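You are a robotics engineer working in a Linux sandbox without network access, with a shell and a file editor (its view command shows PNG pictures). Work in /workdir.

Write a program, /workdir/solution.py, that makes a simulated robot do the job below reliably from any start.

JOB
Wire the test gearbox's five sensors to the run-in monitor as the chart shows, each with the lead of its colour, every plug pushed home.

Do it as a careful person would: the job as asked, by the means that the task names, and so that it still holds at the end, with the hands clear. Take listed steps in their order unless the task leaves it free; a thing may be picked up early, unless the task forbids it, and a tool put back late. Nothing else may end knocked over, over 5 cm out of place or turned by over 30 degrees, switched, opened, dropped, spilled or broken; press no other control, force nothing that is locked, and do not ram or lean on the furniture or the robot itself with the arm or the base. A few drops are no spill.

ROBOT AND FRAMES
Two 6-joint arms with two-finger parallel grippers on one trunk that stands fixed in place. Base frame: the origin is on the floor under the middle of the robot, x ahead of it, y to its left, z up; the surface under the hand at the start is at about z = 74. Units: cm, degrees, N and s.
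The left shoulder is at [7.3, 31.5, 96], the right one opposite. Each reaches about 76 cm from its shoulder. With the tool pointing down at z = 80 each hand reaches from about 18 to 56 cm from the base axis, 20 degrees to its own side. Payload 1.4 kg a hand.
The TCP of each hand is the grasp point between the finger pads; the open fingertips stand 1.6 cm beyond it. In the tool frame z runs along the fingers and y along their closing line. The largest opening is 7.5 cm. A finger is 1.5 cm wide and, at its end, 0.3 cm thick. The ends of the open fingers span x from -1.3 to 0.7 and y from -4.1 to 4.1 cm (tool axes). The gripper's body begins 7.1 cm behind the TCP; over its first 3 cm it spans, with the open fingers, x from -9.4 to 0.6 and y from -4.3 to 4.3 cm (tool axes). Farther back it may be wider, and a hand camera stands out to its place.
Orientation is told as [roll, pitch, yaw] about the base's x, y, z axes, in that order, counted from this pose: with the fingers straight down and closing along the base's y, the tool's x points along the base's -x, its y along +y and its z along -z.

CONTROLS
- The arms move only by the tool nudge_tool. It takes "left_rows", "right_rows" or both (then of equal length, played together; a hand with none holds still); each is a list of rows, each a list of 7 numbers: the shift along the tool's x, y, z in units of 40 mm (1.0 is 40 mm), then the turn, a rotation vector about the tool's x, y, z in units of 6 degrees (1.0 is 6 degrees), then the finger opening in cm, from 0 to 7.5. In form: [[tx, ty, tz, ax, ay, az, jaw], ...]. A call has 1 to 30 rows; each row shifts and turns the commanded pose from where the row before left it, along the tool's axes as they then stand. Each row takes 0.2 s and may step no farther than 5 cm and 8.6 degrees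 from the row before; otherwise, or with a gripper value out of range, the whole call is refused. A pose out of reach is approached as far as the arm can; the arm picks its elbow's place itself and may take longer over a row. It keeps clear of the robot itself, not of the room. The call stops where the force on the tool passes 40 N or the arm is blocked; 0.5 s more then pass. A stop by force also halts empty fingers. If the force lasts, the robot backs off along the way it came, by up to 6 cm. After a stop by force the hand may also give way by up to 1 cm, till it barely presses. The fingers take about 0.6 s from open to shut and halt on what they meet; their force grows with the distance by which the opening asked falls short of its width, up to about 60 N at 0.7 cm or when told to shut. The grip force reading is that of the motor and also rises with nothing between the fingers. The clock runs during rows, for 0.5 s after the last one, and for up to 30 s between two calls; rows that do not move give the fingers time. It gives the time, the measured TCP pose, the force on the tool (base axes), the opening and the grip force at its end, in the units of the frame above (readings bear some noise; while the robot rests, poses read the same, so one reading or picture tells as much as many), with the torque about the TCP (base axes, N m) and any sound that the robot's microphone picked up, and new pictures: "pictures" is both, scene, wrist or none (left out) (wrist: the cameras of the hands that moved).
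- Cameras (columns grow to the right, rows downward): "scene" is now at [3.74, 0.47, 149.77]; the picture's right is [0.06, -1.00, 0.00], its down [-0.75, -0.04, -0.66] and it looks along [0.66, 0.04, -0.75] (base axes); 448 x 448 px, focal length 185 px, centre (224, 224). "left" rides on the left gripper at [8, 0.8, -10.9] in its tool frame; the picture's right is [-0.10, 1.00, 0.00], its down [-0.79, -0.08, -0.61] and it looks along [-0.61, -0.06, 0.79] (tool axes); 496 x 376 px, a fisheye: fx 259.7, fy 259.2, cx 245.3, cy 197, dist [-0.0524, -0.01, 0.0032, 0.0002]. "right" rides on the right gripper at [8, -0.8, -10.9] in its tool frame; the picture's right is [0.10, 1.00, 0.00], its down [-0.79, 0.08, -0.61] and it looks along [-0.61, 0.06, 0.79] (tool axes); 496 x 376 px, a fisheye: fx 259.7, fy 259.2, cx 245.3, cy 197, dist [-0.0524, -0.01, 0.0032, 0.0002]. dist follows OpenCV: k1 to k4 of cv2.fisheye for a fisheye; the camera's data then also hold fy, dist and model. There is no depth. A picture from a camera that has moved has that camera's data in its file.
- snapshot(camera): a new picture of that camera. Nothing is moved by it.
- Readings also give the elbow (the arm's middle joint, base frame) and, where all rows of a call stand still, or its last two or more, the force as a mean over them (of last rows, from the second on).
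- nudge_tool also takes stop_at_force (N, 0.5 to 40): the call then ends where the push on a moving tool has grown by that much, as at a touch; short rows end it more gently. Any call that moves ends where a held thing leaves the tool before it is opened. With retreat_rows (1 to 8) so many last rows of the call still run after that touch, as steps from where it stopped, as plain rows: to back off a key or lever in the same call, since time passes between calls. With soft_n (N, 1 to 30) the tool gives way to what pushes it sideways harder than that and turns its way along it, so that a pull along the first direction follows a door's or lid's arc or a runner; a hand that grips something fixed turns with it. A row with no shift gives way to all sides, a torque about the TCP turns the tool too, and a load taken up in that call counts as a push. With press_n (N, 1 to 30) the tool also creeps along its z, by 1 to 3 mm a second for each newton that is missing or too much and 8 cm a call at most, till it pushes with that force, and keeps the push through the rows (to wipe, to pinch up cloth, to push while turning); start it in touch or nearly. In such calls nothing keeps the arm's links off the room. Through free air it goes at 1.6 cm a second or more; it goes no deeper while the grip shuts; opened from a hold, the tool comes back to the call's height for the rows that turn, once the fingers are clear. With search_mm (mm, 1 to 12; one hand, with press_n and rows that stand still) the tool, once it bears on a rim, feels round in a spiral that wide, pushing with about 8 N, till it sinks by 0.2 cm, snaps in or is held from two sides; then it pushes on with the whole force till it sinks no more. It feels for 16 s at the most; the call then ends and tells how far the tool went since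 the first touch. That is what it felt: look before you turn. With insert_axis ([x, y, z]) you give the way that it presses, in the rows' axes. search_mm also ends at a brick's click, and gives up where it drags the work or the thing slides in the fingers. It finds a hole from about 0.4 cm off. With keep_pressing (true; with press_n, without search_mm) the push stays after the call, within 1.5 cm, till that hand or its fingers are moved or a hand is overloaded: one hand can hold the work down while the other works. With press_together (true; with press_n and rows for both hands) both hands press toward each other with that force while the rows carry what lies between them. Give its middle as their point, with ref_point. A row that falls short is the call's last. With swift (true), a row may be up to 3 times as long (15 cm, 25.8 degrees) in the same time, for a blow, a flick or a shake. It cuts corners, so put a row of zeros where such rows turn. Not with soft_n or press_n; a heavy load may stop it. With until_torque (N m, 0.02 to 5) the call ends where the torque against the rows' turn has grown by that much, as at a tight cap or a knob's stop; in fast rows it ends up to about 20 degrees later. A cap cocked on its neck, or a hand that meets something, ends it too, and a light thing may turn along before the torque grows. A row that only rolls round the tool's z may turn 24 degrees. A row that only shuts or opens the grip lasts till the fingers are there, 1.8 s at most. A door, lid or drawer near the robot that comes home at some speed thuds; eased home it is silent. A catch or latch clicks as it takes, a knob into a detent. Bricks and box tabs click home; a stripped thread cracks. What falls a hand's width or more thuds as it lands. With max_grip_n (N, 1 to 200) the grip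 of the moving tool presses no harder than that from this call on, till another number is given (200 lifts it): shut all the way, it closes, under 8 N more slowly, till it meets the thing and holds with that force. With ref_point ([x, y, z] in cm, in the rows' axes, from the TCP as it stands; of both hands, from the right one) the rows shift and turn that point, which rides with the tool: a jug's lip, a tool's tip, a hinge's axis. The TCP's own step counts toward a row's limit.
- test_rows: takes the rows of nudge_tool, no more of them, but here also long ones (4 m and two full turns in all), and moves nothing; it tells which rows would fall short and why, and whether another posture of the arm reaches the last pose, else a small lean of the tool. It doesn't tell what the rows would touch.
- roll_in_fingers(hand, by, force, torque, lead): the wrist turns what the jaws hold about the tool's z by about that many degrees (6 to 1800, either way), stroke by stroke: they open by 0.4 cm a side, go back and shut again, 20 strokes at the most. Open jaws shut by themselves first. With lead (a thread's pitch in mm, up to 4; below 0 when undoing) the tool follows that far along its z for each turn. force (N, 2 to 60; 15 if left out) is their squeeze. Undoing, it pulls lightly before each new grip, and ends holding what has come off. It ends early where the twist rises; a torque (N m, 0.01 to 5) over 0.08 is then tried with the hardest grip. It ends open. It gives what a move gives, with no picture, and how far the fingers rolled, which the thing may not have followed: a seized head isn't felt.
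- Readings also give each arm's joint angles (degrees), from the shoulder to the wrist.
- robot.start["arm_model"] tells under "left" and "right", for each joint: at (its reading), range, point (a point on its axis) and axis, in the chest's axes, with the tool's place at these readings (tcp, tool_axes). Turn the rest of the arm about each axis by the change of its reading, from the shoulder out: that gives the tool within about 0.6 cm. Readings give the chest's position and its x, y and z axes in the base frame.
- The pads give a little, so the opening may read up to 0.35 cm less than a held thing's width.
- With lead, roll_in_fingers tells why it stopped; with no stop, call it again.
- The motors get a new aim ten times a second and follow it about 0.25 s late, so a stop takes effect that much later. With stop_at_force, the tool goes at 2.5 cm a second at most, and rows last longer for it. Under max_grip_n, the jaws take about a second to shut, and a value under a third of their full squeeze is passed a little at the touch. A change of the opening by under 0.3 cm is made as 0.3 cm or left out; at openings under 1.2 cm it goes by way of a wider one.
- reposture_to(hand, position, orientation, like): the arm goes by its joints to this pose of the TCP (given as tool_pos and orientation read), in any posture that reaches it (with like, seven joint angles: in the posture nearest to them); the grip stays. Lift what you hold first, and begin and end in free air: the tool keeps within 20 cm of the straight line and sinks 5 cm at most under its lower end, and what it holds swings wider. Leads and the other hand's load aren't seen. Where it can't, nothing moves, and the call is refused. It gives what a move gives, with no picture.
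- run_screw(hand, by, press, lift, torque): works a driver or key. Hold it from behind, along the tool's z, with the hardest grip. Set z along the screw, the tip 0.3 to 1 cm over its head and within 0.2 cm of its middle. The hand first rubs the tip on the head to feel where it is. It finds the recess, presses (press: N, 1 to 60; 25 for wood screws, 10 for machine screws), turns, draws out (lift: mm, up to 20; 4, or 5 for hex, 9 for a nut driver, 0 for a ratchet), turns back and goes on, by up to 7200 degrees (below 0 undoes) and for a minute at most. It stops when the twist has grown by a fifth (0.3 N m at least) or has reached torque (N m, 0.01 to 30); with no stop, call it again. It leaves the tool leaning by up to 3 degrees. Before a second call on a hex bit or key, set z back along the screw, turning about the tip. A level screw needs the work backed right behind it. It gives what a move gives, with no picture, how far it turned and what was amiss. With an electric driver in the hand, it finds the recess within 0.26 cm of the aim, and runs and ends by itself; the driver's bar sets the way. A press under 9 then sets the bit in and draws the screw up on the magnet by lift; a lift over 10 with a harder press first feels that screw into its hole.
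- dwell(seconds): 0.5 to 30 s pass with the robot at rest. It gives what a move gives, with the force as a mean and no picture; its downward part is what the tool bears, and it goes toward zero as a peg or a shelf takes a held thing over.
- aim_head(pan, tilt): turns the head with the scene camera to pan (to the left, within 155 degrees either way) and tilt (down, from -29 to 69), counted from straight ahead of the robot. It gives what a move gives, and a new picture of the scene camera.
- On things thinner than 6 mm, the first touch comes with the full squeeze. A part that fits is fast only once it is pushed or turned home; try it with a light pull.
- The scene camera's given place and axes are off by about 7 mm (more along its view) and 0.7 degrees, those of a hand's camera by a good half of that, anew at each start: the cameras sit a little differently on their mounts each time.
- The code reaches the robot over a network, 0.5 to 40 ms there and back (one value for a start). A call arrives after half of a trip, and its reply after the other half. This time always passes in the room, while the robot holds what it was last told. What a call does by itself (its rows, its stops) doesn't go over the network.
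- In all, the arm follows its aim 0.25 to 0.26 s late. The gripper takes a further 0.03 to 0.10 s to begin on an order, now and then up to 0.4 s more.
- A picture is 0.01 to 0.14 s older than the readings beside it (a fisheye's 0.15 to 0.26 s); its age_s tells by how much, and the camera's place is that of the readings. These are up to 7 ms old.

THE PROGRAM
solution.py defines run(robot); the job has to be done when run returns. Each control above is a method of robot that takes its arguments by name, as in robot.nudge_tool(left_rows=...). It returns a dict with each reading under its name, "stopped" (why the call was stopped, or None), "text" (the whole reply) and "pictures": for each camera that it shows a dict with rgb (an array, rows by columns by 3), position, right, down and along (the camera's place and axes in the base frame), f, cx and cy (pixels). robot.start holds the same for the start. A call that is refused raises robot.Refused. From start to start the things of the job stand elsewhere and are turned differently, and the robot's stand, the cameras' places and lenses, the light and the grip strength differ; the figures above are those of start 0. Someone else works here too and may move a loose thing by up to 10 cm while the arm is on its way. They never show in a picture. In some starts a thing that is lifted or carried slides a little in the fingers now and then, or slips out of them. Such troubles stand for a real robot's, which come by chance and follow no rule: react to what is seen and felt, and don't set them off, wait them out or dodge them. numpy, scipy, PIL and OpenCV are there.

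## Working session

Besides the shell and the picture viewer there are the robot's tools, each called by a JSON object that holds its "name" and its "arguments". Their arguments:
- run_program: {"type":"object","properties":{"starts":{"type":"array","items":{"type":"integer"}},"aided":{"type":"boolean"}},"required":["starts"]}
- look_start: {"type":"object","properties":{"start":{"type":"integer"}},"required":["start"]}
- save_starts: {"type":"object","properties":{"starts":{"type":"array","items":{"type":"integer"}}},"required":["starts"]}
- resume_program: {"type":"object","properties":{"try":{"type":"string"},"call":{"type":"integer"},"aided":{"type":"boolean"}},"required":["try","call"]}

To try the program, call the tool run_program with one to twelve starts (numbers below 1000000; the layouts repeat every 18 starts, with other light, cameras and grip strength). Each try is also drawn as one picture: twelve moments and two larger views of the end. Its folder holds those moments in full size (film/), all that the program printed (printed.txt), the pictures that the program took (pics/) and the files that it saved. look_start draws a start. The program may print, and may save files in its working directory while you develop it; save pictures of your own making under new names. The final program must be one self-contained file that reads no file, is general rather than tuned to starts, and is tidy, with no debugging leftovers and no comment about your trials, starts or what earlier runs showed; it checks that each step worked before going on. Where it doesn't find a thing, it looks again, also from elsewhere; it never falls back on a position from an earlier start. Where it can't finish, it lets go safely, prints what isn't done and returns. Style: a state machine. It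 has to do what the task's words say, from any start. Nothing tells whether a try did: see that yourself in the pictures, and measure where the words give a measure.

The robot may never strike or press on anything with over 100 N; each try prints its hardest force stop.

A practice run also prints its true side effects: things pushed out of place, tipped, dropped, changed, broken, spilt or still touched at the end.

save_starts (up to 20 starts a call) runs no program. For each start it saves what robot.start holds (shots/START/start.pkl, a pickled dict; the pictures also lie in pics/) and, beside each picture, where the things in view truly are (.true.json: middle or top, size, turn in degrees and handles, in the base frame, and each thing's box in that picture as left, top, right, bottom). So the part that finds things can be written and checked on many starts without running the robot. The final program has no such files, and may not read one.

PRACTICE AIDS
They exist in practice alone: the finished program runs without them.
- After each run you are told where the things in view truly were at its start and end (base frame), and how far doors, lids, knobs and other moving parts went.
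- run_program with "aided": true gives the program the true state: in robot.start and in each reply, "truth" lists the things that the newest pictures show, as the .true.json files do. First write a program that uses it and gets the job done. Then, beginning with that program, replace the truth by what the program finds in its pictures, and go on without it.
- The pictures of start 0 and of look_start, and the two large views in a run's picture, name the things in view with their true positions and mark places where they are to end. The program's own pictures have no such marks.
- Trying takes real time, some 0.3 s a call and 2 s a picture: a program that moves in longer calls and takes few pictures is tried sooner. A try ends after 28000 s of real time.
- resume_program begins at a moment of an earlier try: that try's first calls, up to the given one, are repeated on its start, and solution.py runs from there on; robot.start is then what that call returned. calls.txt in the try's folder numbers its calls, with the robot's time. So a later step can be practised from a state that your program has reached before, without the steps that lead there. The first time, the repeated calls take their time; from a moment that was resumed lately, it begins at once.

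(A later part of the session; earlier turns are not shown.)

```bash
cd /workdir && cat src/a_geom.py src/b_arm.py
```

```text
import itertools

import cv2
import numpy as np
from scipy import ndimage
from scipy.optimize import linear_sum_assignment
from scipy.spatial.transform import Rotation

HANDS = ("left", "right")
COLOURS = ("yellow", "red", "blue", "green", "white")
SENSORS = ("SPEED", "INPUT", "LAYSHAFT", "OUTPUT", "OIL")

# The test stand (cm), in its own frame: origin on the bench under the CH 1 jack, x into the
# panels, y to the left.  Sockets 0-4 are the gearbox's sensors, 5-9 the monitor's channels.
BENCH_Z = 74.0
SOCKET_HEIGHT = 5.0
SOCKET_Y = np.array([30.8, 25.6, 20.2, 14.6, 9.0, 0.0, -5.2, -10.4, -15.6, -20.8])

# A plug (cm), in its own frame: origin in the middle of the body, x along the pin, z up.
PLUG_HALF = np.array([1.4, 0.75, 0.75])
PLUG_COLLAR = 1.6
PLUG_TIP = 4.6
PLUG_Z = BENCH_Z + PLUG_HALF[2]

# The corner of a fingertip that the hand's camera sees (tool frame; y is beyond half the opening).
FINGERTIP = np.array([0.55, 0.1, 1.55])


# ---------------------------------------------------------------- geometry

def rot(vector):
    """Rotation matrix of a rotation vector in degrees."""
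    return cv2.Rodrigues(np.radians(np.asarray(vector, float)))[0]


def rotvec(matrix):
    return Rotation.from_matrix(matrix).as_rotvec(degrees=True)


def frame(position=(0, 0, 0), axes=None):
    pose = np.eye(4)
    pose[:3, 3] = position
    if axes is not None:
        pose[:3, :3] = axes
    return pose


def inverse(pose):
    return frame(-pose[:3, :3].T @ pose[:3, 3], pose[:3, :3].T)


def apply(pose, points):
    return np.asarray(points, float) @ pose[:3, :3].T + pose[:3, 3]


def shifted(pose, offset):
    return frame(pose[:3, 3] + offset, pose[:3, :3])


def nudged(pose, values):
    """A pose shifted (cm) and turned (degrees) in its own frame."""
    return pose @ frame(values[:3], rot(values[3:]))


def blend(a, b, share):
    turn = rot(share * rotvec(a[:3, :3].T @ b[:3, :3]))
    return frame(a[:3, 3] + share * (b[:3, 3] - a[:3, 3]), a[:3, :3] @ turn)


def separation(a, b):
    """Distance (cm) and angle (degrees) between two poses."""
    return np.linalg.norm(a[:3, 3] - b[:3, 3]), np.linalg.norm(rotvec(a[:3, :3].T @ b[:3, :3]))


def wrap(angle):
    return (angle + 180.0) % 360.0 - 180.0


def heading_of(pose):
    return np.degrees(np.arctan2(pose[1, 0], pose[0, 0]))


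def level_pose(position, heading):
    return frame(position, rot([0, 0, heading]))


TOOL_DOWN = np.diag([-1.0, 1.0, -1.0])


def tool_pose(position, tilt=0.0, yaw=0.0):
    """Fingers leaning `tilt` degrees from straight down toward the direction `yaw`."""
    return frame(position, rot([0, 0, yaw]) @ rot([0, -tilt, 0]) @ TOOL_DOWN)


def grid(origin, across, down, width, height):
    """Points of a plane, as rows by columns by 3."""
    u, v = np.meshgrid(np.arange(width), np.arange(height))
    return np.asarray(origin, float) + u[..., None] * np.asarray(across) + v[..., None] * np.asarray(down)


def box_points(low, high):
    return np.array(list(itertools.product(*zip(low, high))), float)


def outline_points(corners, count=5):
    """Points along the lines between all pairs of corners."""
    pairs = np.array(list(itertools.combinations(np.asarray(corners, float), 2)))
    shares = np.linspace(0, 1, count)[:, None, None]
    return (pairs[:, 0] * shares + pairs[:, 1] * (1 - shares)).reshape(-1, 3)


def box_distance(corners, points):
    """How far points are outside an upright box."""
    beyond = np.maximum(corners.min(0) - points, points - corners.max(0))
    return np.linalg.norm(np.maximum(beyond, 0.0), axis=1) + np.minimum(beyond.max(1), 0.0)


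def least_squares(residual, start, information, steps=6, probe=1e-3):
    """Outlier-tolerant Gauss-Newton fit with a Gaussian prior round `start`; gives values and covariance."""
    values = np.array(start, float)
    for _ in range(steps):
        error = residual(values)
        slope = np.array([(residual(values + probe * e) - error) / probe for e in np.eye(len(values))]).T
        weight = 1.0 / (1.0 + (error / max(2.0, 2.0 * np.median(np.abs(error)))) ** 2)
        normal = slope.T @ (slope * weight[:, None]) + information
        values -= np.linalg.solve(normal, slope.T @ (weight * error) + information @ (values - start))
    return values, np.linalg.inv(normal)


class View:
    """A picture with the lens and the pose of the camera that took it."""

    def __init__(self, picture, pose=None):
        self.rgb = picture["rgb"]
        self.focal = np.array([picture["f"], picture.get("fy", picture["f"])], float)
        self.centre = np.array([picture["cx"], picture["cy"]], float) - 0.5
        self.fisheye = np.asarray(picture["dist"], float) if picture.get("model") == "fisheye" else None
        axes = np.array([picture["right"], picture["down"], picture["along"]], float).T
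        self.given_pose = frame(picture["position"], Rotation.from_matrix(axes).as_matrix())
        self.pose = self.given_pose if pose is None else pose

    def _stretch(self, angle):
        k, square = self.fisheye, angle * angle
        return 1 + square * (k[0] + square * (k[1] + square * (k[2] + square * k[3])))

    def project(self, points, pose=None):
        local = apply(inverse(self.pose if pose is None else pose), points)
        if self.fisheye is None:
            return self.centre + self.focal * local[..., :2] / np.maximum(local[..., 2:], 1e-6)
        radius = np.maximum(np.hypot(local[..., 0], local[..., 1]), 1e-9)
        angle = np.minimum(np.arctan2(radius, local[..., 2]), 1.5)
        return self.centre + self.focal * local[..., :2] * (angle * self._stretch(angle) / radius)[..., None]

    def rays(self, pixels):
        flat = (np.asarray(pixels, float) - self.centre) / self.focal
        radius = np.maximum(np.hypot(flat[..., 0], flat[..., 1]), 1e-9)
        angle = np.arctan(radius)
        if self.fisheye is not None:
            for _ in range(6):
                angle = radius / self._stretch(angle)
        local = np.concatenate([flat * (np.sin(angle) / radius)[..., None], np.cos(angle)[..., None]], -1)
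        return local @ self.pose[:3, :3].T

    def hit(self, pixels, point, normal):
        """Where the rays of these pixels meet a plane."""
        rays, eye = self.rays(pixels), self.pose[:3, 3]
        return eye + rays * (np.dot(np.asarray(point) - eye, normal) / (rays @ normal))[..., None]

    def within(self, pixels, margin=2.0):
        height, width = self.rgb.shape[:2]
        inside = ((pixels >= margin) & (pixels <= np.array([width, height]) - 1 - margin)).all(-1)
        if self.fisheye is not None:
            inside &= np.linalg.norm(pixels - self.centre, axis=-1) < 0.98 * self.focal[0] - margin
        return inside

    def sample(self, points, image=None):
        """The picture (or a map of its size) at a two-dimensional array of points."""
        return lookup(self.rgb if image is None else image, self.project(points))


def lookup(image, pixels):
    pixels = pixels.astype(np.float32)
    return cv2.remap(image.astype(np.float32, copy=False), pixels[..., 0], pixels[..., 1], cv2.INTER_LINEAR)


# ---------------------------------------------------------------- arms

# The fingers, the gripper's body, the wrist and the camera (tool frame), and the platform under the shoulders.
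HAND_POINTS = np.vstack([
    outline_points([*box_points([0.5, -2.2, 1.55], [0.6, 2.2, 1.55]), *box_points([-9.4, -4.3, -7.1], [0.6, 4.3, -7.1])]),
    outline_points(box_points([-9.4, -5.0, -10.1], [0.6, 5.0, -7.1])),
    outline_points(box_points([-7.8, -3.5, -22.0], [-0.8, 3.5, -10.1])),
    box_points([6.7, -2.1, -12.2], [9.3, 2.1, -9.6])])
PLATFORM = box_points([-50.0, -90.0, 0.0], [17.5, 90.0, 92.5])


class Chain:
    """Kinematics of one arm."""

    def __init__(self, start, hand):
        model = start["arm_model"][hand]
        chest = frame(start["chest position"], np.array(start["chest axes"], float).T)
        self.used = [i for i, axis in enumerate(model["axis"]) if np.linalg.norm(axis) > 0.5]
        self.zero = np.array(model["at"], float)[self.used]
        self.low, self.high = np.array(model["range"], float)[self.used].T
        self.points = apply(chest, np.array(model["point"])[self.used])
        axes = np.array(model["axis"])[self.used] @ chest[:3, :3].T
        self.axes = axes / np.linalg.norm(axes, axis=1)[:, None]
        self.tool = chest @ frame(model["tcp"], Rotation.from_matrix(np.array(model["tool_axes"]).T).as_matrix())

    def linkage(self, angles):
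        """Tool pose, and a point and the axis of each joint."""
        turn, shift, points, axes = np.eye(3), np.zeros(3), [], []
        for point, axis, angle in zip(self.points, self.axes, angles - self.zero):
            points.append(turn @ point + shift)
            axes.append(turn @ axis)
            step = rot(axis * angle)
            shift = shift + turn @ (point - step @ point)
            turn = turn @ step
        return frame(shift, turn) @ self.tool, np.array(points), np.array(axes)

    def forward(self, angles):
        return self.linkage(angles)[0]

    def jacobian(self, angles):
        """Tool pose, and its shift (cm) and turn (degrees) for each degree of each joint."""
        pose, points, axes = self.linkage(angles)
        return pose, np.vstack([np.radians(np.cross(axes, pose[:3, 3] - points)).T, axes.T])

    def weight(self, angles):
        """Roughly the torque (N m) that the arm's own weight puts on each joint."""
        pose, points, axes = self.linkage(angles)
        middles = np.vstack([(points[1:4] + points[2:5]) / 2, points[5], (points[5] + pose[:3, 3]) / 2])
        forces = np.outer([1.2, 1.0, 0.4, 0.4, 0.7], [0, 0, -9.8]) / 100.0
        return np.array([np.cross(middles[first:] - point, forces[first:]).sum(0) @ axis
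                         for first, point, axis in zip((0, 0, 1, 2, 3, 4), points, axes)])

    def solve(self, goal, guess, margin=0.0, exact=True):
        """Joint angles for a tool pose; where it is out of reach, None or (not `exact`) the nearest ones."""
        angles, weight = np.array(guess, float), np.array([1, 1, 1, 0.3, 0.3, 0.3])
        for _ in range(40):
            pose, slope = self.jacobian(angles)
            error = weight * np.r_[goal[:3, 3] - pose[:3, 3], rotvec(goal[:3, :3] @ pose[:3, :3].T)]
            if np.linalg.norm(error) < 2e-3:
                return angles
            slope = slope * weight[:, None]
            step = slope.T @ np.linalg.solve(slope @ slope.T + 1e-4 * np.eye(6), error)
            moved = np.clip(angles + step * min(1.0, 30.0 / np.abs(step).max()), self.low + margin, self.high - margin)
            if np.abs(moved - angles).max() < 1e-4:
                break
            angles = moved
        return None if exact else angles


class Calibration:
    """Kalman filter for what the readings leave out.

    For each arm: constant joint offsets, posture-dependent joint offsets that fade as the arm
    moves, and the seat of its camera.  Last come the test stand's x, y and heading.
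    """

    OFFSET_MEAN = np.array([0.0, 1.3, -1.4, 0.0, 0.0, 0.0])
    OFFSET_SPREAD = np.array([0.6, 0.7, 0.7, 2.5, 2.0, 2.5])
    DRIFT_SPREAD = np.array([0.12, 0.15, 0.2, 0.3, 0.3, 0.25])
    SEAT_SPREAD = np.array([0.4, 0.4, 0.5, 0.45, 0.45, 0.45])

    def __init__(self):
        self.values = np.r_[np.tile(np.r_[self.OFFSET_MEAN, np.zeros(12)], 2), np.zeros(3)]
        spread = np.r_[np.tile(np.r_[self.OFFSET_SPREAD, self.DRIFT_SPREAD, self.SEAT_SPREAD], 2), 3.0, 4.0, 3.0]
        self.covariance = np.diag(spread ** 2)

    @staticmethod
    def slots(hand):
        return 18 * HANDS.index(hand) + np.arange(18)

    def stand(self, values=None):
        x, y, heading = (self.values if values is None else values)[-3:]
        return level_pose([x, y, BENCH_Z], heading)

    def fade(self, hand, travel):
        """The arm's joints have turned by `travel` degrees."""
        drift = self.slots(hand)[6:12]
        keep = np.exp(-np.linalg.norm(travel) / 120.0 - np.minimum(np.abs(travel), 1.0) * 0.1)
        self.values[drift] *= keep
        self.covariance[drift, :] *= keep[:, None]
        self.covariance[:, drift] *= keep[None, :]
        self.covariance[drift, drift] += (1 - keep ** 2) * self.DRIFT_SPREAD ** 2

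    def trial(self, hand, residual):
        """Values and covariance after a measurement; `residual` gives its errors in standard deviations."""
        used = np.r_[self.slots(hand), 36, 37, 38]
        information = np.linalg.inv(self.covariance[np.ix_(used, used)])
        gain = self.covariance[:, used] @ information

        def spread_out(part):
            return self.values + gain @ (part - self.values[used])

        part, covariance = least_squares(lambda p: residual(spread_out(p)), self.values[used], information, steps=4)
        return spread_out(part), self.covariance + gain @ (covariance - self.covariance[np.ix_(used, used)]) @ gain.T

    def update(self, hand, residual):
        self.values, self.covariance = self.trial(hand, residual)


class Setback(Exception):
    """A step that did not work."""


class Arm:
    """One arm, moved by true tool poses: calibration, backlash and joint friction are allowed for."""

    BACKLASH = np.array([0.23, 0.0, 0.0, 0.0, 0.38, 0.27])
    FRICTION = np.array([0.4, 0.28, 0.79, 0.65, 0.73, 0.8])
    FRICTION_BY_WEIGHT = np.array([0.0, 0.12, 0.02, 0.27, 0.72, 0.0])
    SAG_BY_WEIGHT = np.array([0.0, 0.025, 0.02, 0.26, 0.39, 0.0])
    COMPLIANCE = np.degrees(1.0 / np.array([80.0, 80.0, 80.0, 10.0, 10.0, 10.0]))

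    def __init__(self, robot, hand, calibration, team):
        self.robot, self.hand, self.calibration, self.team = robot, hand, calibration, team
        self.side = 1.0 if hand == "left" else -1.0
        self.chain = Chain(robot.start, hand)
        self.motor = np.array(robot.start[hand + "_joint angles"], float)[self.chain.used]
        self.command = self.motor.copy()
        self.slack = np.zeros(6)
        self.load = np.zeros(6)
        self.jaw = 7.5
        self.holding = False
        self.astray = True
        self.mount = None
        self.sounds = ""
        self.read(robot.start)

    # -- readings

    def read(self, reply):
        hand = self.hand
        turn = Rotation.from_euler("xyz", reply[hand + "_orientation"], degrees=True).as_matrix()
        self.reading = frame(reply[hand + "_tool_pos"], turn @ TOOL_DOWN)
        motor = np.array(reply[hand + "_joint angles"], float)[self.chain.used]
        pose, slope = self.chain.jacobian(motor)
        error = np.r_[self.reading[:3, 3] - pose[:3, 3], rotvec(self.reading[:3, :3] @ pose[:3, :3].T)]
        weight = np.array([3.0, 3.0, 3.0, 1.0, 1.0, 1.0])
        slope = slope * weight[:, None]
        motor += np.linalg.solve(slope.T @ slope + np.eye(6), slope.T @ (weight * error))
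        self.travel = motor - self.motor
        self.slack = np.clip(self.slack + self.travel, -self.BACKLASH, self.BACKLASH)
        self.calibration.fade(hand, self.travel)
        self.motor = motor
        self.width = reply[hand + "_gripper_width"]
        self.force = np.array(reply[hand + "_contact_force"], float)
        self.sounds += reply.get("heard") or ""
        self.reply = reply

    def heard(self, sound):
        """Whether this sound has come since the last asking."""
        came, self.sounds = sound in self.sounds, self.sounds.replace(sound, "")
        return came

    def offsets(self, values=None):
        own = (self.calibration.values if values is None else values)[Calibration.slots(self.hand)]
        return own[:6] + own[6:12]

    def angles(self, values=None):
        return self.motor - self.slack + self.offsets(values)

    def tool(self, values=None):
        return self.chain.forward(self.angles(values))

    def seat(self, values=None):
        """The camera's pose in the tool frame."""
        own = (self.calibration.values if values is None else values)[Calibration.slots(self.hand)]
        return self.mount @ frame(own[12:15], rot(own[15:]))

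    def camera(self, values=None):
        return self.tool(values) @ self.seat(values)

    def look(self):
        self.read(self.robot.dwell(seconds=0.5))
        view = View(self.robot.snapshot(camera=self.hand)["pictures"][self.hand])
        if self.mount is None:
            self.mount = inverse(self.reading) @ view.given_pose
        view.pose = self.camera()
        return view

    # -- planning

    def posture(self, pose):
        """True joint angles for a tool pose, elbow up; None where it is out of reach."""
        base = self.chain.points[0]
        wrist = apply(pose, [-4.3, 0, -17.0]) - base
        swing = np.degrees(np.arctan2(wrist[1], wrist[0])) * self.chain.axes[0, 2]
        guess = np.array([swing, 30.0, 100.0, 20.0, 90.0, 0.0])
        guess[5] = np.clip(-heading_of(inverse(self.chain.forward(guess)) @ pose), -110.0, 110.0)
        return self.chain.solve(pose, guess)

    def platform_gap(self, angles):
        return box_distance(PLATFORM, apply(self.chain.forward(angles - self.offsets()), HAND_POINTS)).min()

    def easy_posture(self, pose, margin=2.0, bend=17.0):
        """Like `posture`, with the joints `margin` degrees within their ranges, the elbow bent and the platform clear."""
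        angles = self.posture(pose)
        if angles is None or self.platform_gap(angles) < 0.3:
            return None
        motor = angles - self.offsets()
        spare = min((motor - self.chain.low).min(), (self.chain.high - motor).min())
        return angles if spare >= margin and motor[2] >= bend else None

    def reaches(self, *poses, **limits):
        return all(self.easy_posture(pose, **limits) is not None for pose in poses)

    def bearing(self, position):
        """The direction from the shoulder to a place."""
        way = np.asarray(position)[:2] - self.chain.points[0, :2]
        return np.degrees(np.arctan2(way[1], way[0]))

    def facing(self, position, tilt, turn=0.0):
        """A tool pose whose fingers lean away from the shoulder, or `turn` degrees to the left of that."""
        return tool_pose(position, tilt, self.bearing(position) + turn)

    # -- moving

    def take_over(self, pose):
        """Go to a pose by the joints, which also fixes the commanded pose."""
        orientation = Rotation.from_matrix(pose[:3, :3] @ TOOL_DOWN).as_euler("xyz", degrees=True)
        self.read(self.robot.reposture_to(hand=self.hand, position=pose[:3, 3].tolist(), orientation=orientation.tolist(),
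                                          like=list(self.reply[self.hand + "_joint angles"])))
        self.command, self.astray = self.chain.solve(pose, self.motor, exact=False), False

    def give_up(self, reason):
        """After a stop, the commanded pose of neither arm is known exactly any more."""
        for arm in self.team:
            arm.command, arm.load, arm.astray = arm.motor.copy(), np.zeros(6), True
        raise Setback(reason)

    def send(self, commands, jaw=None):
        """Play commanded joint angles as rows."""
        self.jaw = self.jaw if jaw is None else jaw
        rows, last = [], self.chain.forward(self.command)
        for command in commands:
            goal, origin = self.chain.forward(command), last
            distance, angle = separation(origin, goal)
            parts = int(max(distance / 4.8, angle / 8.3)) + 1
            for part in range(1, parts + 1):
                pose = blend(origin, goal, part / parts)
                step = inverse(last) @ pose
                rows.append([*(step[:3, 3] / 4.0), *(rotvec(step[:3, :3]) / 6.0), self.jaw])
                last = pose
        rows += [[0, 0, 0, 0, 0, 0, self.jaw]] * 2
        for first in range(0, len(rows), 30):
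            batch = [[float(v) for v in row] for row in rows[first:first + 30]]
            reply = self.robot.nudge_tool(**{self.hand + "_rows": batch})
            self.read(reply)
            lost = self.holding and self.width < 1.0
            if lost or reply["stopped"]:
                self.holding &= not lost
                self.give_up("the plug slipped out" if lost else reply["stopped"])
        if len(commands):
            self.command = np.array(commands[-1])

    def strain(self, angles, point, force):
        """How far the joints give (degrees) when a point of the tool pushes with this force."""
        pose, points, axes = self.chain.linkage(angles)
        return self.COMPLIANCE * np.sum(axes * np.cross(apply(pose, point) - points, force), axis=1) / 100.0

    def drag(self, angles):
        """How far friction holds each joint back, and how far it sags (degrees)."""
        weight = self.chain.weight(angles)
        return self.FRICTION + self.FRICTION_BY_WEIGHT * np.abs(weight), self.SAG_BY_WEIGHT * weight

    def follow(self, path, jaw=None, loads=None):
        """Follow true joint angles, leading each joint by its play, its friction and the load it is to bear."""
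        offsets, reached = self.offsets(), self.angles()
        command, commands = self.command - self.load, []
        for index, angles in enumerate(path):
            moving = np.abs(angles - reached) > 0.1
            friction, sag = self.drag(angles)
            lead = np.sign(angles - reached) * (self.BACKLASH + friction) - sag
            reached = np.where(moving, angles, reached)
            command = np.where(moving, angles - offsets + lead, command)
            self.load = np.zeros(6) if loads is None else loads[index]
            commands.append(np.clip(command + self.load, self.chain.low + 0.2, self.chain.high - 0.2))
        self.send(commands, jaw)
        distance, angle = separation(self.tool(), self.chain.forward(path[-1]))
        if loads is None and (distance > 2.8 or angle > 9.0):
            self.give_up("the hand did not get where it was sent")

    def route(self, poses, step=4.0):
        """True joint angles along straight lines through these poses, turning the way round that the joints allow."""
        path, angles, origin = [], self.angles(), self.tool()
        for pose in poses:
            first, last = angles, self.posture(pose)
            if last is None:
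                raise Setback("a pose is out of reach")
            parts = int(max(separation(origin, pose)[0] / step, np.abs(last - first).max() / (1.8 * step))) + 1
            for share in np.arange(1, parts + 1) / parts:
                between = first + share * (last - first)
                goal = frame(blend(origin, pose, share)[:3, 3], self.chain.forward(between)[:3, :3])
                angles = self.chain.solve(goal, between, exact=False)
                path.append(angles)
            origin = pose
        return path

    def move(self, *poses, jaw=None, step=4.0):
        self.follow(self.route(poses, step), jaw)

    def settle(self, pose, point=(0, 0, 0), slack=(0.1, 0.1, 0.1), lean=2.0, tries=6):
        """Bring a point of the tool to within `slack` (cm, base axes) of its place at this pose.

        The joints stick and slip, so each correction uses as few and as short levers as will do.
        """
        weight = 1.0 / np.r_[slack, lean, lean, lean]
        for _ in range(tries):
            tool, points, axes = self.chain.linkage(self.angles())
            spot = apply(tool, point)
            error = weight * np.r_[apply(pose, point) - spot, rotvec(pose[:3, :3] @ tool[:3, :3].T)]
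            if np.abs(error).max() < 1.0:
                break
            slope = weight[:, None] * np.vstack([np.radians(np.cross(axes, spot - points)).T, axes.T])
            options = []
            for chosen in itertools.product((0.0, 1.0), repeat=6):
                part = slope * chosen
                step = np.linalg.solve(part.T @ part + 0.01 * np.eye(6), part.T @ error)
                options.append((np.sum((error - part @ step) ** 2) + np.sum((0.17 * part) ** 2), step))
            step = min(options[1:], key=lambda option: option[0])[1]
            way = np.sign(step) * (np.abs(step) > 0.03)
            friction, sag = self.drag(self.angles())
            aim = self.motor - self.slack + step + way * (self.BACKLASH + friction) - sag
            aim = np.where((aim - self.command) * way < 0.15, self.command + 0.15 * way, aim)
            eased = self.motor - sag + np.clip(self.command - self.motor + sag, -0.6 * friction, 0.6 * friction)
            self.send([np.where(way != 0, aim, eased)])

    def shut(self):
        """Shut the fingers; tells whether they hold a plug's body by two faces, with nothing else."""
        self.send([], 0.0)
        self.holding = 1.2 < self.width < 1.62
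        return self.holding

    def release(self, jaw=3.0):
        self.holding = False
        self.send([], jaw)
```

```bash
cd /workdir && cat src/c_stand.py src/d_plugs.py
```

```text
# ---------------------------------------------------------------- seeing the sockets and the fingertips

def socket_points(stand):
    return apply(stand, np.c_[np.zeros(10), SOCKET_Y, np.full(10, SOCKET_HEIGHT)])


def hole_score(grey, cell):
    """How much darker each spot is than the darkest side of the ring round it."""
    reach = int(0.9 / cell) + 1
    y, x = np.mgrid[-reach:reach + 1, -reach:reach + 1] * cell
    radius, angle = np.hypot(x, y), np.arctan2(y, x)
    masks = [radius < 0.24]
    masks += [(radius > 0.52) & (radius < 0.85) & (np.cos(angle - k * np.pi / 4) > 0.9) for k in range(8)]
    means = [cv2.filter2D(grey, -1, (mask / mask.sum()).astype(np.float32)) for mask in masks]
    return np.log((np.min(means[1:], axis=0) + 4) / (means[0] + 4))


def hole_candidates(view, stand, reach):
    """Likely holes near the row of sockets: their y, z in the stand's frame, and their scores."""
    cell, top, left = 0.07, SOCKET_HEIGHT + reach + 1.0, SOCKET_Y[0] + 2.0 * reach + 1.0
    width, height = int((np.ptp(SOCKET_Y) + 4.0 * reach + 2.0) / cell), int((2.0 * reach + 2.0) / cell)
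    points = apply(stand, grid([0, left, top], [0, -cell, 0], [0, 0, -cell], width, height))
    score = hole_score(view.sample(points).mean(2), cell)
    rows, columns = np.nonzero((score == ndimage.maximum_filter(score, 11)) & (score > 0.3))
    rays = points[rows, columns] - view.pose[:3, 3]
    usable = view.within(view.project(points[rows, columns]), 8.0)
    usable &= rays @ stand[:3, 0] > 0.6 * np.linalg.norm(rays, axis=1)
    return np.c_[left - columns * cell, top - rows * cell][usable], score[rows, columns][usable]


def hole_pixel(view, stand, spot):
    """The middle of a hole near this y, z of the stand, as a pixel."""
    cell, reach = 0.04, 25
    y, x = np.mgrid[-reach:reach + 1, -reach:reach + 1] * cell
    radius = np.hypot(x, y)
    for _ in range(3):
        points = np.stack([np.zeros_like(x), spot[0] - x, spot[1] - y], -1)
        grey = view.sample(apply(stand, points)).mean(2)
        rim, core = np.percentile(grey[(radius > 0.5) & (radius < 0.8)], 25), grey[radius < 0.2].mean()
        weight = np.clip((rim - grey) / max(rim - core, 1.0) - 0.25, 0, 0.6) * (radius < 0.58) + 1e-9
        spot = spot - np.array([(weight * x).sum(), (weight * y).sum()]) / weight.sum()
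    return view.project(apply(stand, [0, *spot]))


def find_sockets(view, stand, reach, among):
    """Match holes to the row of sockets, which may be off by `reach` cm.  Gives {socket: pixel}."""
    spots, scores = hole_candidates(view, stand, reach)
    best, best_score = {}, 0.0
    for seed, socket in itertools.product(range(len(spots)), among):
        offset = spots[seed] - [SOCKET_Y[socket], SOCKET_HEIGHT]
        if abs(offset[0]) > 2.0 * reach or abs(offset[1]) > reach:
            continue
        pairs = {socket: seed}
        for other in sorted(among, key=lambda other: abs(SOCKET_Y[other] - SOCKET_Y[socket]))[1:]:
            known = np.array(list(pairs))
            span = SOCKET_Y[known] - SOCKET_Y[other]
            offsets = spots[list(pairs.values())] - np.c_[SOCKET_Y[known], np.full(len(known), SOCKET_HEIGHT)]
            terms = np.c_[np.ones(len(known)), span] / (1.0 + np.abs(span))[:, None]
            trend = np.linalg.solve(terms.T @ terms + np.diag([0, 0.02]),
                                    terms.T @ (offsets / (1.0 + np.abs(span))[:, None]))
            miss = np.linalg.norm((spots - trend[0] - [SOCKET_Y[other], SOCKET_HEIGHT]) * [1, 1.6], axis=1)
            if miss.min() < 0.35 + 0.15 * min(reach, 4.0):
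                pairs[other] = miss.argmin()
        total = sum(min(scores[i], 0.8) + 0.5 for i in pairs.values()) - 0.1 * np.linalg.norm(offset) / reach
        if total > best_score:
            best, best_score = pairs, total
    return {int(socket): hole_pixel(view, stand, spots[i]) for socket, i in best.items()}


def register(arm, view, reach=1.0, least=2, among=range(10)):
    """Correct the calibration, and the view's pose, by the sockets in the picture; gives those that fitted."""
    calibration = arm.calibration
    found = find_sockets(view, calibration.stand(), reach, among)
    while len(found) >= least:
        sockets, pixels = list(found), np.array(list(found.values()))

        def residual(values):
            seen = view.project(socket_points(calibration.stand(values))[sockets], arm.camera(values))
            return (seen - pixels).ravel() / 0.3

        values, covariance = calibration.trial(arm.hand, residual)
        misses = np.linalg.norm(residual(values).reshape(-1, 2), axis=1)
        if misses.max() < 3.5:
            change = values - calibration.values
            if change @ np.linalg.solve(calibration.covariance, change) > 60.0:
                return []
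            calibration.values, calibration.covariance = values, covariance
            view.pose = arm.camera()
            return sockets
        del found[sockets[misses.argmax()]]
    return []


def fingertip_pixel(view, guess):
    """The point of the dark finger that ends near this pixel, or None."""
    zoom, half = 4, 26
    patch = cv2.getRectSubPix(view.rgb, (2 * half + 1, 2 * half + 1), tuple(map(float, guess))).max(2)
    patch = cv2.resize(cv2.GaussianBlur(patch.astype(np.float32), (0, 0), 0.6), None, fx=zoom, fy=zoom,
                       interpolation=cv2.INTER_CUBIC)
    dark, light = np.percentile(patch[-8 * zoom:], 15), np.median(patch[:12 * zoom])
    if light < 1.6 * dark + 10:
        return None
    labels, _ = ndimage.label(patch < (dark + light) / 2)
    touching = np.bincount(labels[-1], minlength=2)[1:]
    if not touching.any():
        return None
    rows, columns = np.nonzero(labels == touching.argmax() + 1)
    near = rows < rows.min() + 1.5 * zoom
    if rows.min() < 2 * zoom or np.ptp(columns[rows < rows.min() + 6 * zoom]) > 14 * zoom:
        return None
    return guess - half + (np.array([columns[near].mean(), rows.min()]) + 0.5) / zoom - 0.5


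def register_fingers(arm, view):
    """Correct the camera's seat by the two open fingertips; tells whether both were seen."""
    tips = np.array([[FINGERTIP[0], side * (arm.width / 2 + FINGERTIP[1]), FINGERTIP[2]] for side in (-1, 1)])
    pixels = [fingertip_pixel(view, guess) for guess in view.project(tips, arm.seat())]
    if any(pixel is None for pixel in pixels):
        return False

    def residual(values):
        return (view.project(tips, arm.seat(values)) - pixels).ravel() / 0.5

    values, covariance = arm.calibration.trial(arm.hand, residual)
    change = values - arm.calibration.values
    if change @ np.linalg.solve(arm.calibration.covariance, change) > 30.0:
        return False
    arm.calibration.values, arm.calibration.covariance = values, covariance
    view.pose = arm.camera()
    return True



# ---------------------------------------------------------------- seeing the plugs

def lathe_points(*rings):
    turn = np.linspace(0, 2 * np.pi, 12, endpoint=False)
    return np.vstack([np.c_[np.full(12, x), radius * np.cos(turn), radius * np.sin(turn)] for x, radius in rings])


def rounded_box(low, high, radius):
    ways = np.array([way for way in itertools.product((-1.0, -0.5, 0.0, 0.5, 1.0), repeat=3) if np.abs(way).max() == 1])
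    ways = ways / np.linalg.norm(ways, axis=1)[:, None]
    middle = (np.array(low) + high) / 2
    return np.array([corner + radius * way for corner in box_points(np.add(low, radius), np.subtract(high, radius))
                     for way in ways if ((corner - middle) * way >= 0).all()])


BODY = rounded_box([-1.41, -0.73, -0.73], [1.48, 0.73, 0.73], 0.3)
RELIEF = lathe_points((-1.4, 0.45), (-2.8, 0.25))
COLLAR = lathe_points((1.4, 0.65), (PLUG_COLLAR, 0.65))
PIN = lathe_points((PLUG_COLLAR, 0.3), (PLUG_TIP - 0.2, 0.3), (PLUG_TIP, 0.1))
BEYOND_PIN = box_points([PLUG_TIP + 0.6, -0.7, -0.4], [PLUG_TIP + 1.6, 0.7, -0.1])

# What stands on and beside the bench, and the bench's top (stand frame).
MONITOR = box_points([0, -24.2, 0], [13.0, 3.3, 13.7])
SENSOR_ROW = box_points([0, 5.0, 0], [4.0, 35.0, 9.0])
GEARBOX = box_points([3.0, 5.0, 0], [16.0, 35.0, 19.0])
WALL = box_points([-60.0, 70.0, -20.0], [60.0, 120.0, 120.0])
BENCH_LOW, BENCH_HIGH = np.array([-20.0, -56.0]), np.array([40.0, 64.0])


def ramp(values, low, high):
    return np.clip((values - low) / (high - low), 0.0, 1.0)


def fill(canvas, pixels, value=1.0):
    hull = cv2.convexHull(np.round(np.clip(pixels, -2000, 2000) * 16).astype(np.int32))
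    return cv2.fillConvexPoly(canvas, hull, value, cv2.LINE_8, 4)


class Sight:
    """What a view shows: for each pixel, how much it has of each lead's colour and of bare metal."""

    def __init__(self, view):
        self.view = view
        logs = np.log(cv2.GaussianBlur(view.rgb.astype(np.float32), (0, 0), 0.6) + 6.0)
        warm, cool, light = logs[..., 0] - logs[..., 1], logs[..., 1] - logs[..., 2], logs.max(2)
        wood = (warm > 0.11) & (warm < 0.42) & (cool > 0.18) & (cool < 0.62) & (light > 4.0)
        wood_warm, wood_cool, wood_light = [np.median(part[wood]) if wood.sum() > 500 else usual
                                            for part, usual in ((warm, 0.23), (cool, 0.34), (light, 4.8))]
        grey = 1.0 - ramp(np.hypot(warm - 0.02, cool - 0.03) / np.hypot(wood_warm, wood_cool), 0.3, 0.65)
        lit = ramp(light, 2.7, 3.1)
        self.maps = {
            "red": ramp(warm - wood_warm, 0.25, 0.6) * (1.0 - ramp(cool - wood_cool, 0.3, 0.6)) * lit,
            "green": ramp(-warm, 0.0, 0.35) * ramp(cool, 0.0, 0.15) * lit,
            "blue": ramp(-cool, 0.05, 0.35) * lit,
            "yellow": ramp(cool - wood_cool, 0.15, 0.45) * ramp(warm, -0.15, -0.02) * ramp(-warm, -0.7, -0.5) * lit,
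            "white": grey * ramp(light - wood_light, -0.45, -0.2),
            "metal": grey * ramp(light - wood_light, -0.9, -0.6)}
        self.grey, self.light = grey, light
        self.shown = (1.0 - grey * (1.0 - ramp(light - wood_light, -0.9, -0.6))) * lit
        rows, columns = np.indices(light.shape)
        self.shown *= view.within(np.stack([columns, rows], -1))

    def body_mask(self, pose):
        return fill(np.zeros(self.light.shape, np.uint8), self.view.project(apply(pose, BODY)), 1) > 0

    def cover(self, colour, pose):
        """The share of a plug's body at this pose that has this colour."""
        inside = self.body_mask(pose)
        return self.maps[colour][inside].sum() / max(inside.sum(), 1)

    def own(self, colour, pose):
        """The map of a colour; white is judged against the light on a plug at this pose."""
        inside = self.body_mask(pose)
        if colour != "white" or not inside.any():
            return self.maps[colour]
        return self.grey * ramp(self.light - np.percentile((self.light * self.grey)[inside], 65), -0.9, -0.2)

    def hide(self, corners):
        """Leave out what the hull of these points covers in the picture."""
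        points = outline_points(corners, 7)
        points = points[apply(inverse(self.view.pose), points)[:, 2] > 1.0]
        if len(points) > 2:
            fill(self.shown, self.view.project(points), 0.0)

    def from_above(self, points, name):
        pixels = self.view.project(points)
        return lookup(self.maps[name] * self.shown, pixels), lookup(self.shown, pixels)

    def match(self, colour, centre, headings, reach, cell):
        """The pose of a plug lying near `centre` that fits best, how well it fits and how much of it is seen."""
        half, room = int(7.0 / cell), int(reach / cell)
        size, eye = 2 * (half + room) + 1, self.view.pose[:3, 3] - centre
        points = grid(centre - [(half + room) * cell, (half + room) * cell, 0], [cell, 0, 0], [0, cell, 0], size, size)
        own, shown = self.from_above(points, colour)
        own, metal = 2 * own - shown, 2 * self.from_above(points, "metal")[0] - shown
        band = cv2.getStructuringElement(cv2.MORPH_ELLIPSE, (2 * int(0.5 / cell) + 1,) * 2)
        best = (-np.inf,)
        for heading in headings:
            parts = []
            for part in (BODY, RELIEF, PIN, BEYOND_PIN):
                part = part @ rot([0, 0, heading]).T
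                flat = eye[:2] + (part[:, :2] - eye[:2]) * (eye[2] / (eye[2] - part[:, 2:]))
                parts.append(fill(np.zeros((2 * half + 1,) * 2, np.float32), flat / cell + half))
            plastic = np.maximum(parts[0], parts[1])
            pin = parts[2] * (1 - plastic)
            whole = plastic + pin
            own_shape = plastic - (cv2.dilate(plastic, band) - plastic) * (1 - pin * (colour == "white"))
            own_shape -= pin * (colour != "white")
            pin_shape = pin - 0.4 * cv2.dilate(pin, band) * (1 - whole)
            fits = cv2.matchTemplate(own, own_shape, cv2.TM_CCORR) + cv2.matchTemplate(metal, pin_shape, cv2.TM_CCORR)
            if colour == "white":
                fits -= 3.0 * cv2.matchTemplate(own + shown, parts[3], cv2.TM_CCORR)
            row, column = np.unravel_index(fits.argmax(), fits.shape)
            fit = fits[row, column] / (np.abs(own_shape).sum() + np.abs(pin_shape).sum())
            if fit > best[0]:
                window = np.s_[row:row + 2 * half + 1, column:column + 2 * half + 1]
                filled = ((own + shown)[window] * parts[0]).sum() / (2 * parts[0].sum())
                best = (fit, filled, level_pose(points[row + half, column + half], heading))
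        return best

    def relief_light(self, pose):
        """How bright a white plug's strain relief would be at this pose; its pin is darker."""
        return self.view.sample(apply(pose, grid([-2.0, -0.15, 0.2], [-0.2, 0, 0], [0, 0.1, 0], 6, 4)), self.light).mean()

    def plug_near(self, colour, centre, headings=range(0, 360, 12), reach=1.0):
        """Like `match`, from coarse to fine."""
        pose = self.match(colour, centre, headings, reach, 0.15)[2]
        if colour == "white" and self.relief_light(nudged(pose, [0, 0, 0, 0, 0, 180])) > self.relief_light(pose) + 0.12:
            pose = nudged(pose, [0, 0, 0, 0, 0, 180])
        pose = self.match(colour, pose[:3, 3], heading_of(pose) + np.arange(-9, 10, 3), 0.4, 0.08)[2]
        return self.match(colour, pose[:3, 3], heading_of(pose) + np.arange(-2, 3), 0.2, 0.05)

    def plugs(self, colour, stand, reach=42.0):
        """The plugs of this colour that lie on the bench, best fit first."""
        cell, low = 0.2, BENCH_LOW - 3.0
        width, height = ((BENCH_HIGH + 3.0 - low) / cell).astype(int)
        points = apply(stand, grid([*low, PLUG_HALF[2]], [cell, 0, 0], [0, cell, 0], width, height))
        rays = points - self.view.pose[:3, 3]
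        distance = np.linalg.norm(rays, axis=-1)
        own = self.from_above(points, colour)[0] * (distance < reach) * (-rays[..., 2] > 0.4 * distance)
        solid = cv2.GaussianBlur(own, (0, 0), 0.5 / cell)
        peaks = np.nonzero((solid == ndimage.maximum_filter(solid, 13)) & (solid > 0.62))
        found = []
        for index in np.argsort(-solid[peaks])[:8]:
            fit, filled, pose = self.plug_near(colour, points[peaks][index])
            if fit > 0.35 and filled > 0.6:
                found.append((fit, filled, pose))
        found.sort(key=lambda item: -item[0])
        return [item for index, item in enumerate(found)
                if all(separation(item[2], other[2])[0] > 1.4 for other in found[:index])]


def body_outline(view, pose):
    """Points of the plug where its body's outline runs in a view, and the outward normals in the picture."""
    body, *others = [view.project(apply(pose, part)).astype(np.float32) for part in (BODY, RELIEF, COLLAR, PIN)]
    ring = cv2.convexHull(body, returnPoints=False)[:, 0]
    ring = np.r_[ring, ring[0]]
    run = np.r_[0.0, np.cumsum(np.linalg.norm(np.diff(body[ring], axis=0), axis=1))]

    def spaced(values, shift=0.0):
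        stations = (np.linspace(0.0, run[-1], 64, endpoint=False) + shift) % run[-1]
        return np.stack([np.interp(stations, run, column) for column in values[ring].T], -1)

    along = spaced(body, 1.0) - spaced(body, -1.0)
    normals = np.c_[along[:, 1], -along[:, 0]] / np.maximum(np.linalg.norm(along, axis=1), 1e-6)[:, None]
    hulls = [cv2.convexHull(other) for other in others]
    free = [all(cv2.pointPolygonTest(hull, tuple(pixel), True) < -0.5 for hull in hulls) for pixel in spaced(body)]
    return spaced(BODY)[free], normals[free]


def find_edges(rgb, own, pixels, normals, reach):
    """The pixels, along these normals, at which a plug's colour ends, and how clear each such edge is."""
    offsets = np.arange(-reach - 3.0, reach + 3.01, 0.5)
    lines = pixels[:, None] + offsets[:, None] * normals[:, None]
    sideways = (normals[:, ::-1] * [1, -1])[:, None]
    colours = np.mean([lookup(rgb, lines + shift * sideways) for shift in (-1.2, 0.0, 1.2)], 0)
    slope = 2.0 * np.linalg.norm(ndimage.gaussian_filter1d(colours, 1.4, axis=1, order=1), axis=2)
    ending = np.clip(-14.0 * ndimage.gaussian_filter1d(lookup(own, lines), 3.0, axis=1, order=1), 0.0, 1.0)
    peak = (slope >= np.roll(slope, 1, 1)) & (slope > np.roll(slope, -1, 1)) & (np.abs(offsets) <= reach)
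    clear = peak * ending * slope / (slope + 4.0)
    rows, best = np.arange(len(pixels)), (clear * np.exp(-0.5 * (offsets / reach) ** 2)).argmax(1).clip(1, None)
    before, at, after = (slope[rows, best + shift] for shift in (-1, 0, 1))
    offset = offsets[best] + 0.25 * peak[rows, best] * (after - before) / np.maximum(2 * at - before - after, 1e-3)
    return pixels + offset[:, None] * normals, clear[rows, best]


def trace_plug(sight, colour, pose, covariance):
    """Fit a plug's body to the edges in a close view, starting from a pose that is known to this covariance.

    Gives the new pose and covariance, and the share of the outline that is seen where it should be.
    """
    view, root = sight.view, np.linalg.cholesky(covariance)
    rgb, own = view.rgb.astype(np.float32), sight.own(colour, pose)

    def pixels_at(values, points):
        return view.project(apply(nudged(pose, root @ values), points))

    def slopes(values, points, normals):
        here = pixels_at(values, points)
        return np.array([((pixels_at(values + 1e-3 * e, points) - here) * normals).sum(1) for e in np.eye(6)]).T * 1e3

    def fit(values, reaches):
        for reach in reaches:
            points, normals = body_outline(view, nudged(pose, root @ values))
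            if len(points) < 12:
                return -1.0, 0.0, values, np.eye(6)
            edges, clear = find_edges(rgb, own, pixels_at(values, points), normals, reach)
            slope = slopes(values, points, normals)
            for _ in range(3):
                error = ((pixels_at(values, points) - edges) * normals).sum(1)
                weight = clear / (1.0 + (error / (0.3 * reach)) ** 2) ** 2 / (0.3 * reach) ** 2
                normal = slope.T @ (slope * weight[:, None]) + np.eye(6)
                values = values - np.linalg.solve(normal, slope.T @ (weight * error) + values)
        share = np.mean(ramp(clear, 0.05, 0.3) * (1.0 - ramp(np.abs(error), 0.7, 1.7)))
        bare = np.mean(1.0 - ramp(lookup(own, (pixels_at(values, points) - 2.0 * normals)[None]), 0.1, 0.5))
        return share - bare - 0.015 * values @ values, share, values, normal

    points, normals = body_outline(view, pose)
    if len(points) < 12 or not view.within(view.project(pose[:3, 3]), 10.0):
        return pose, covariance, 0.0
    ways = np.linalg.svd(slopes(np.zeros(6), points, normals), full_matrices=False)[2]
    starts = [np.zeros(6), *ways[:2], *-ways[:2], 2.0 * ways[0], -2.0 * ways[0]]
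    results = [fit(start, (8.0, 6.0, 4.0, 2.5, 2.5)) for start in starts] + [fit(np.zeros(6), (3.0, 2.5, 2.5))]
    _, share, values, normal = max(results, key=lambda result: result[0])
    return nudged(pose, root @ values), root @ np.linalg.inv(normal) @ root.T, share
```

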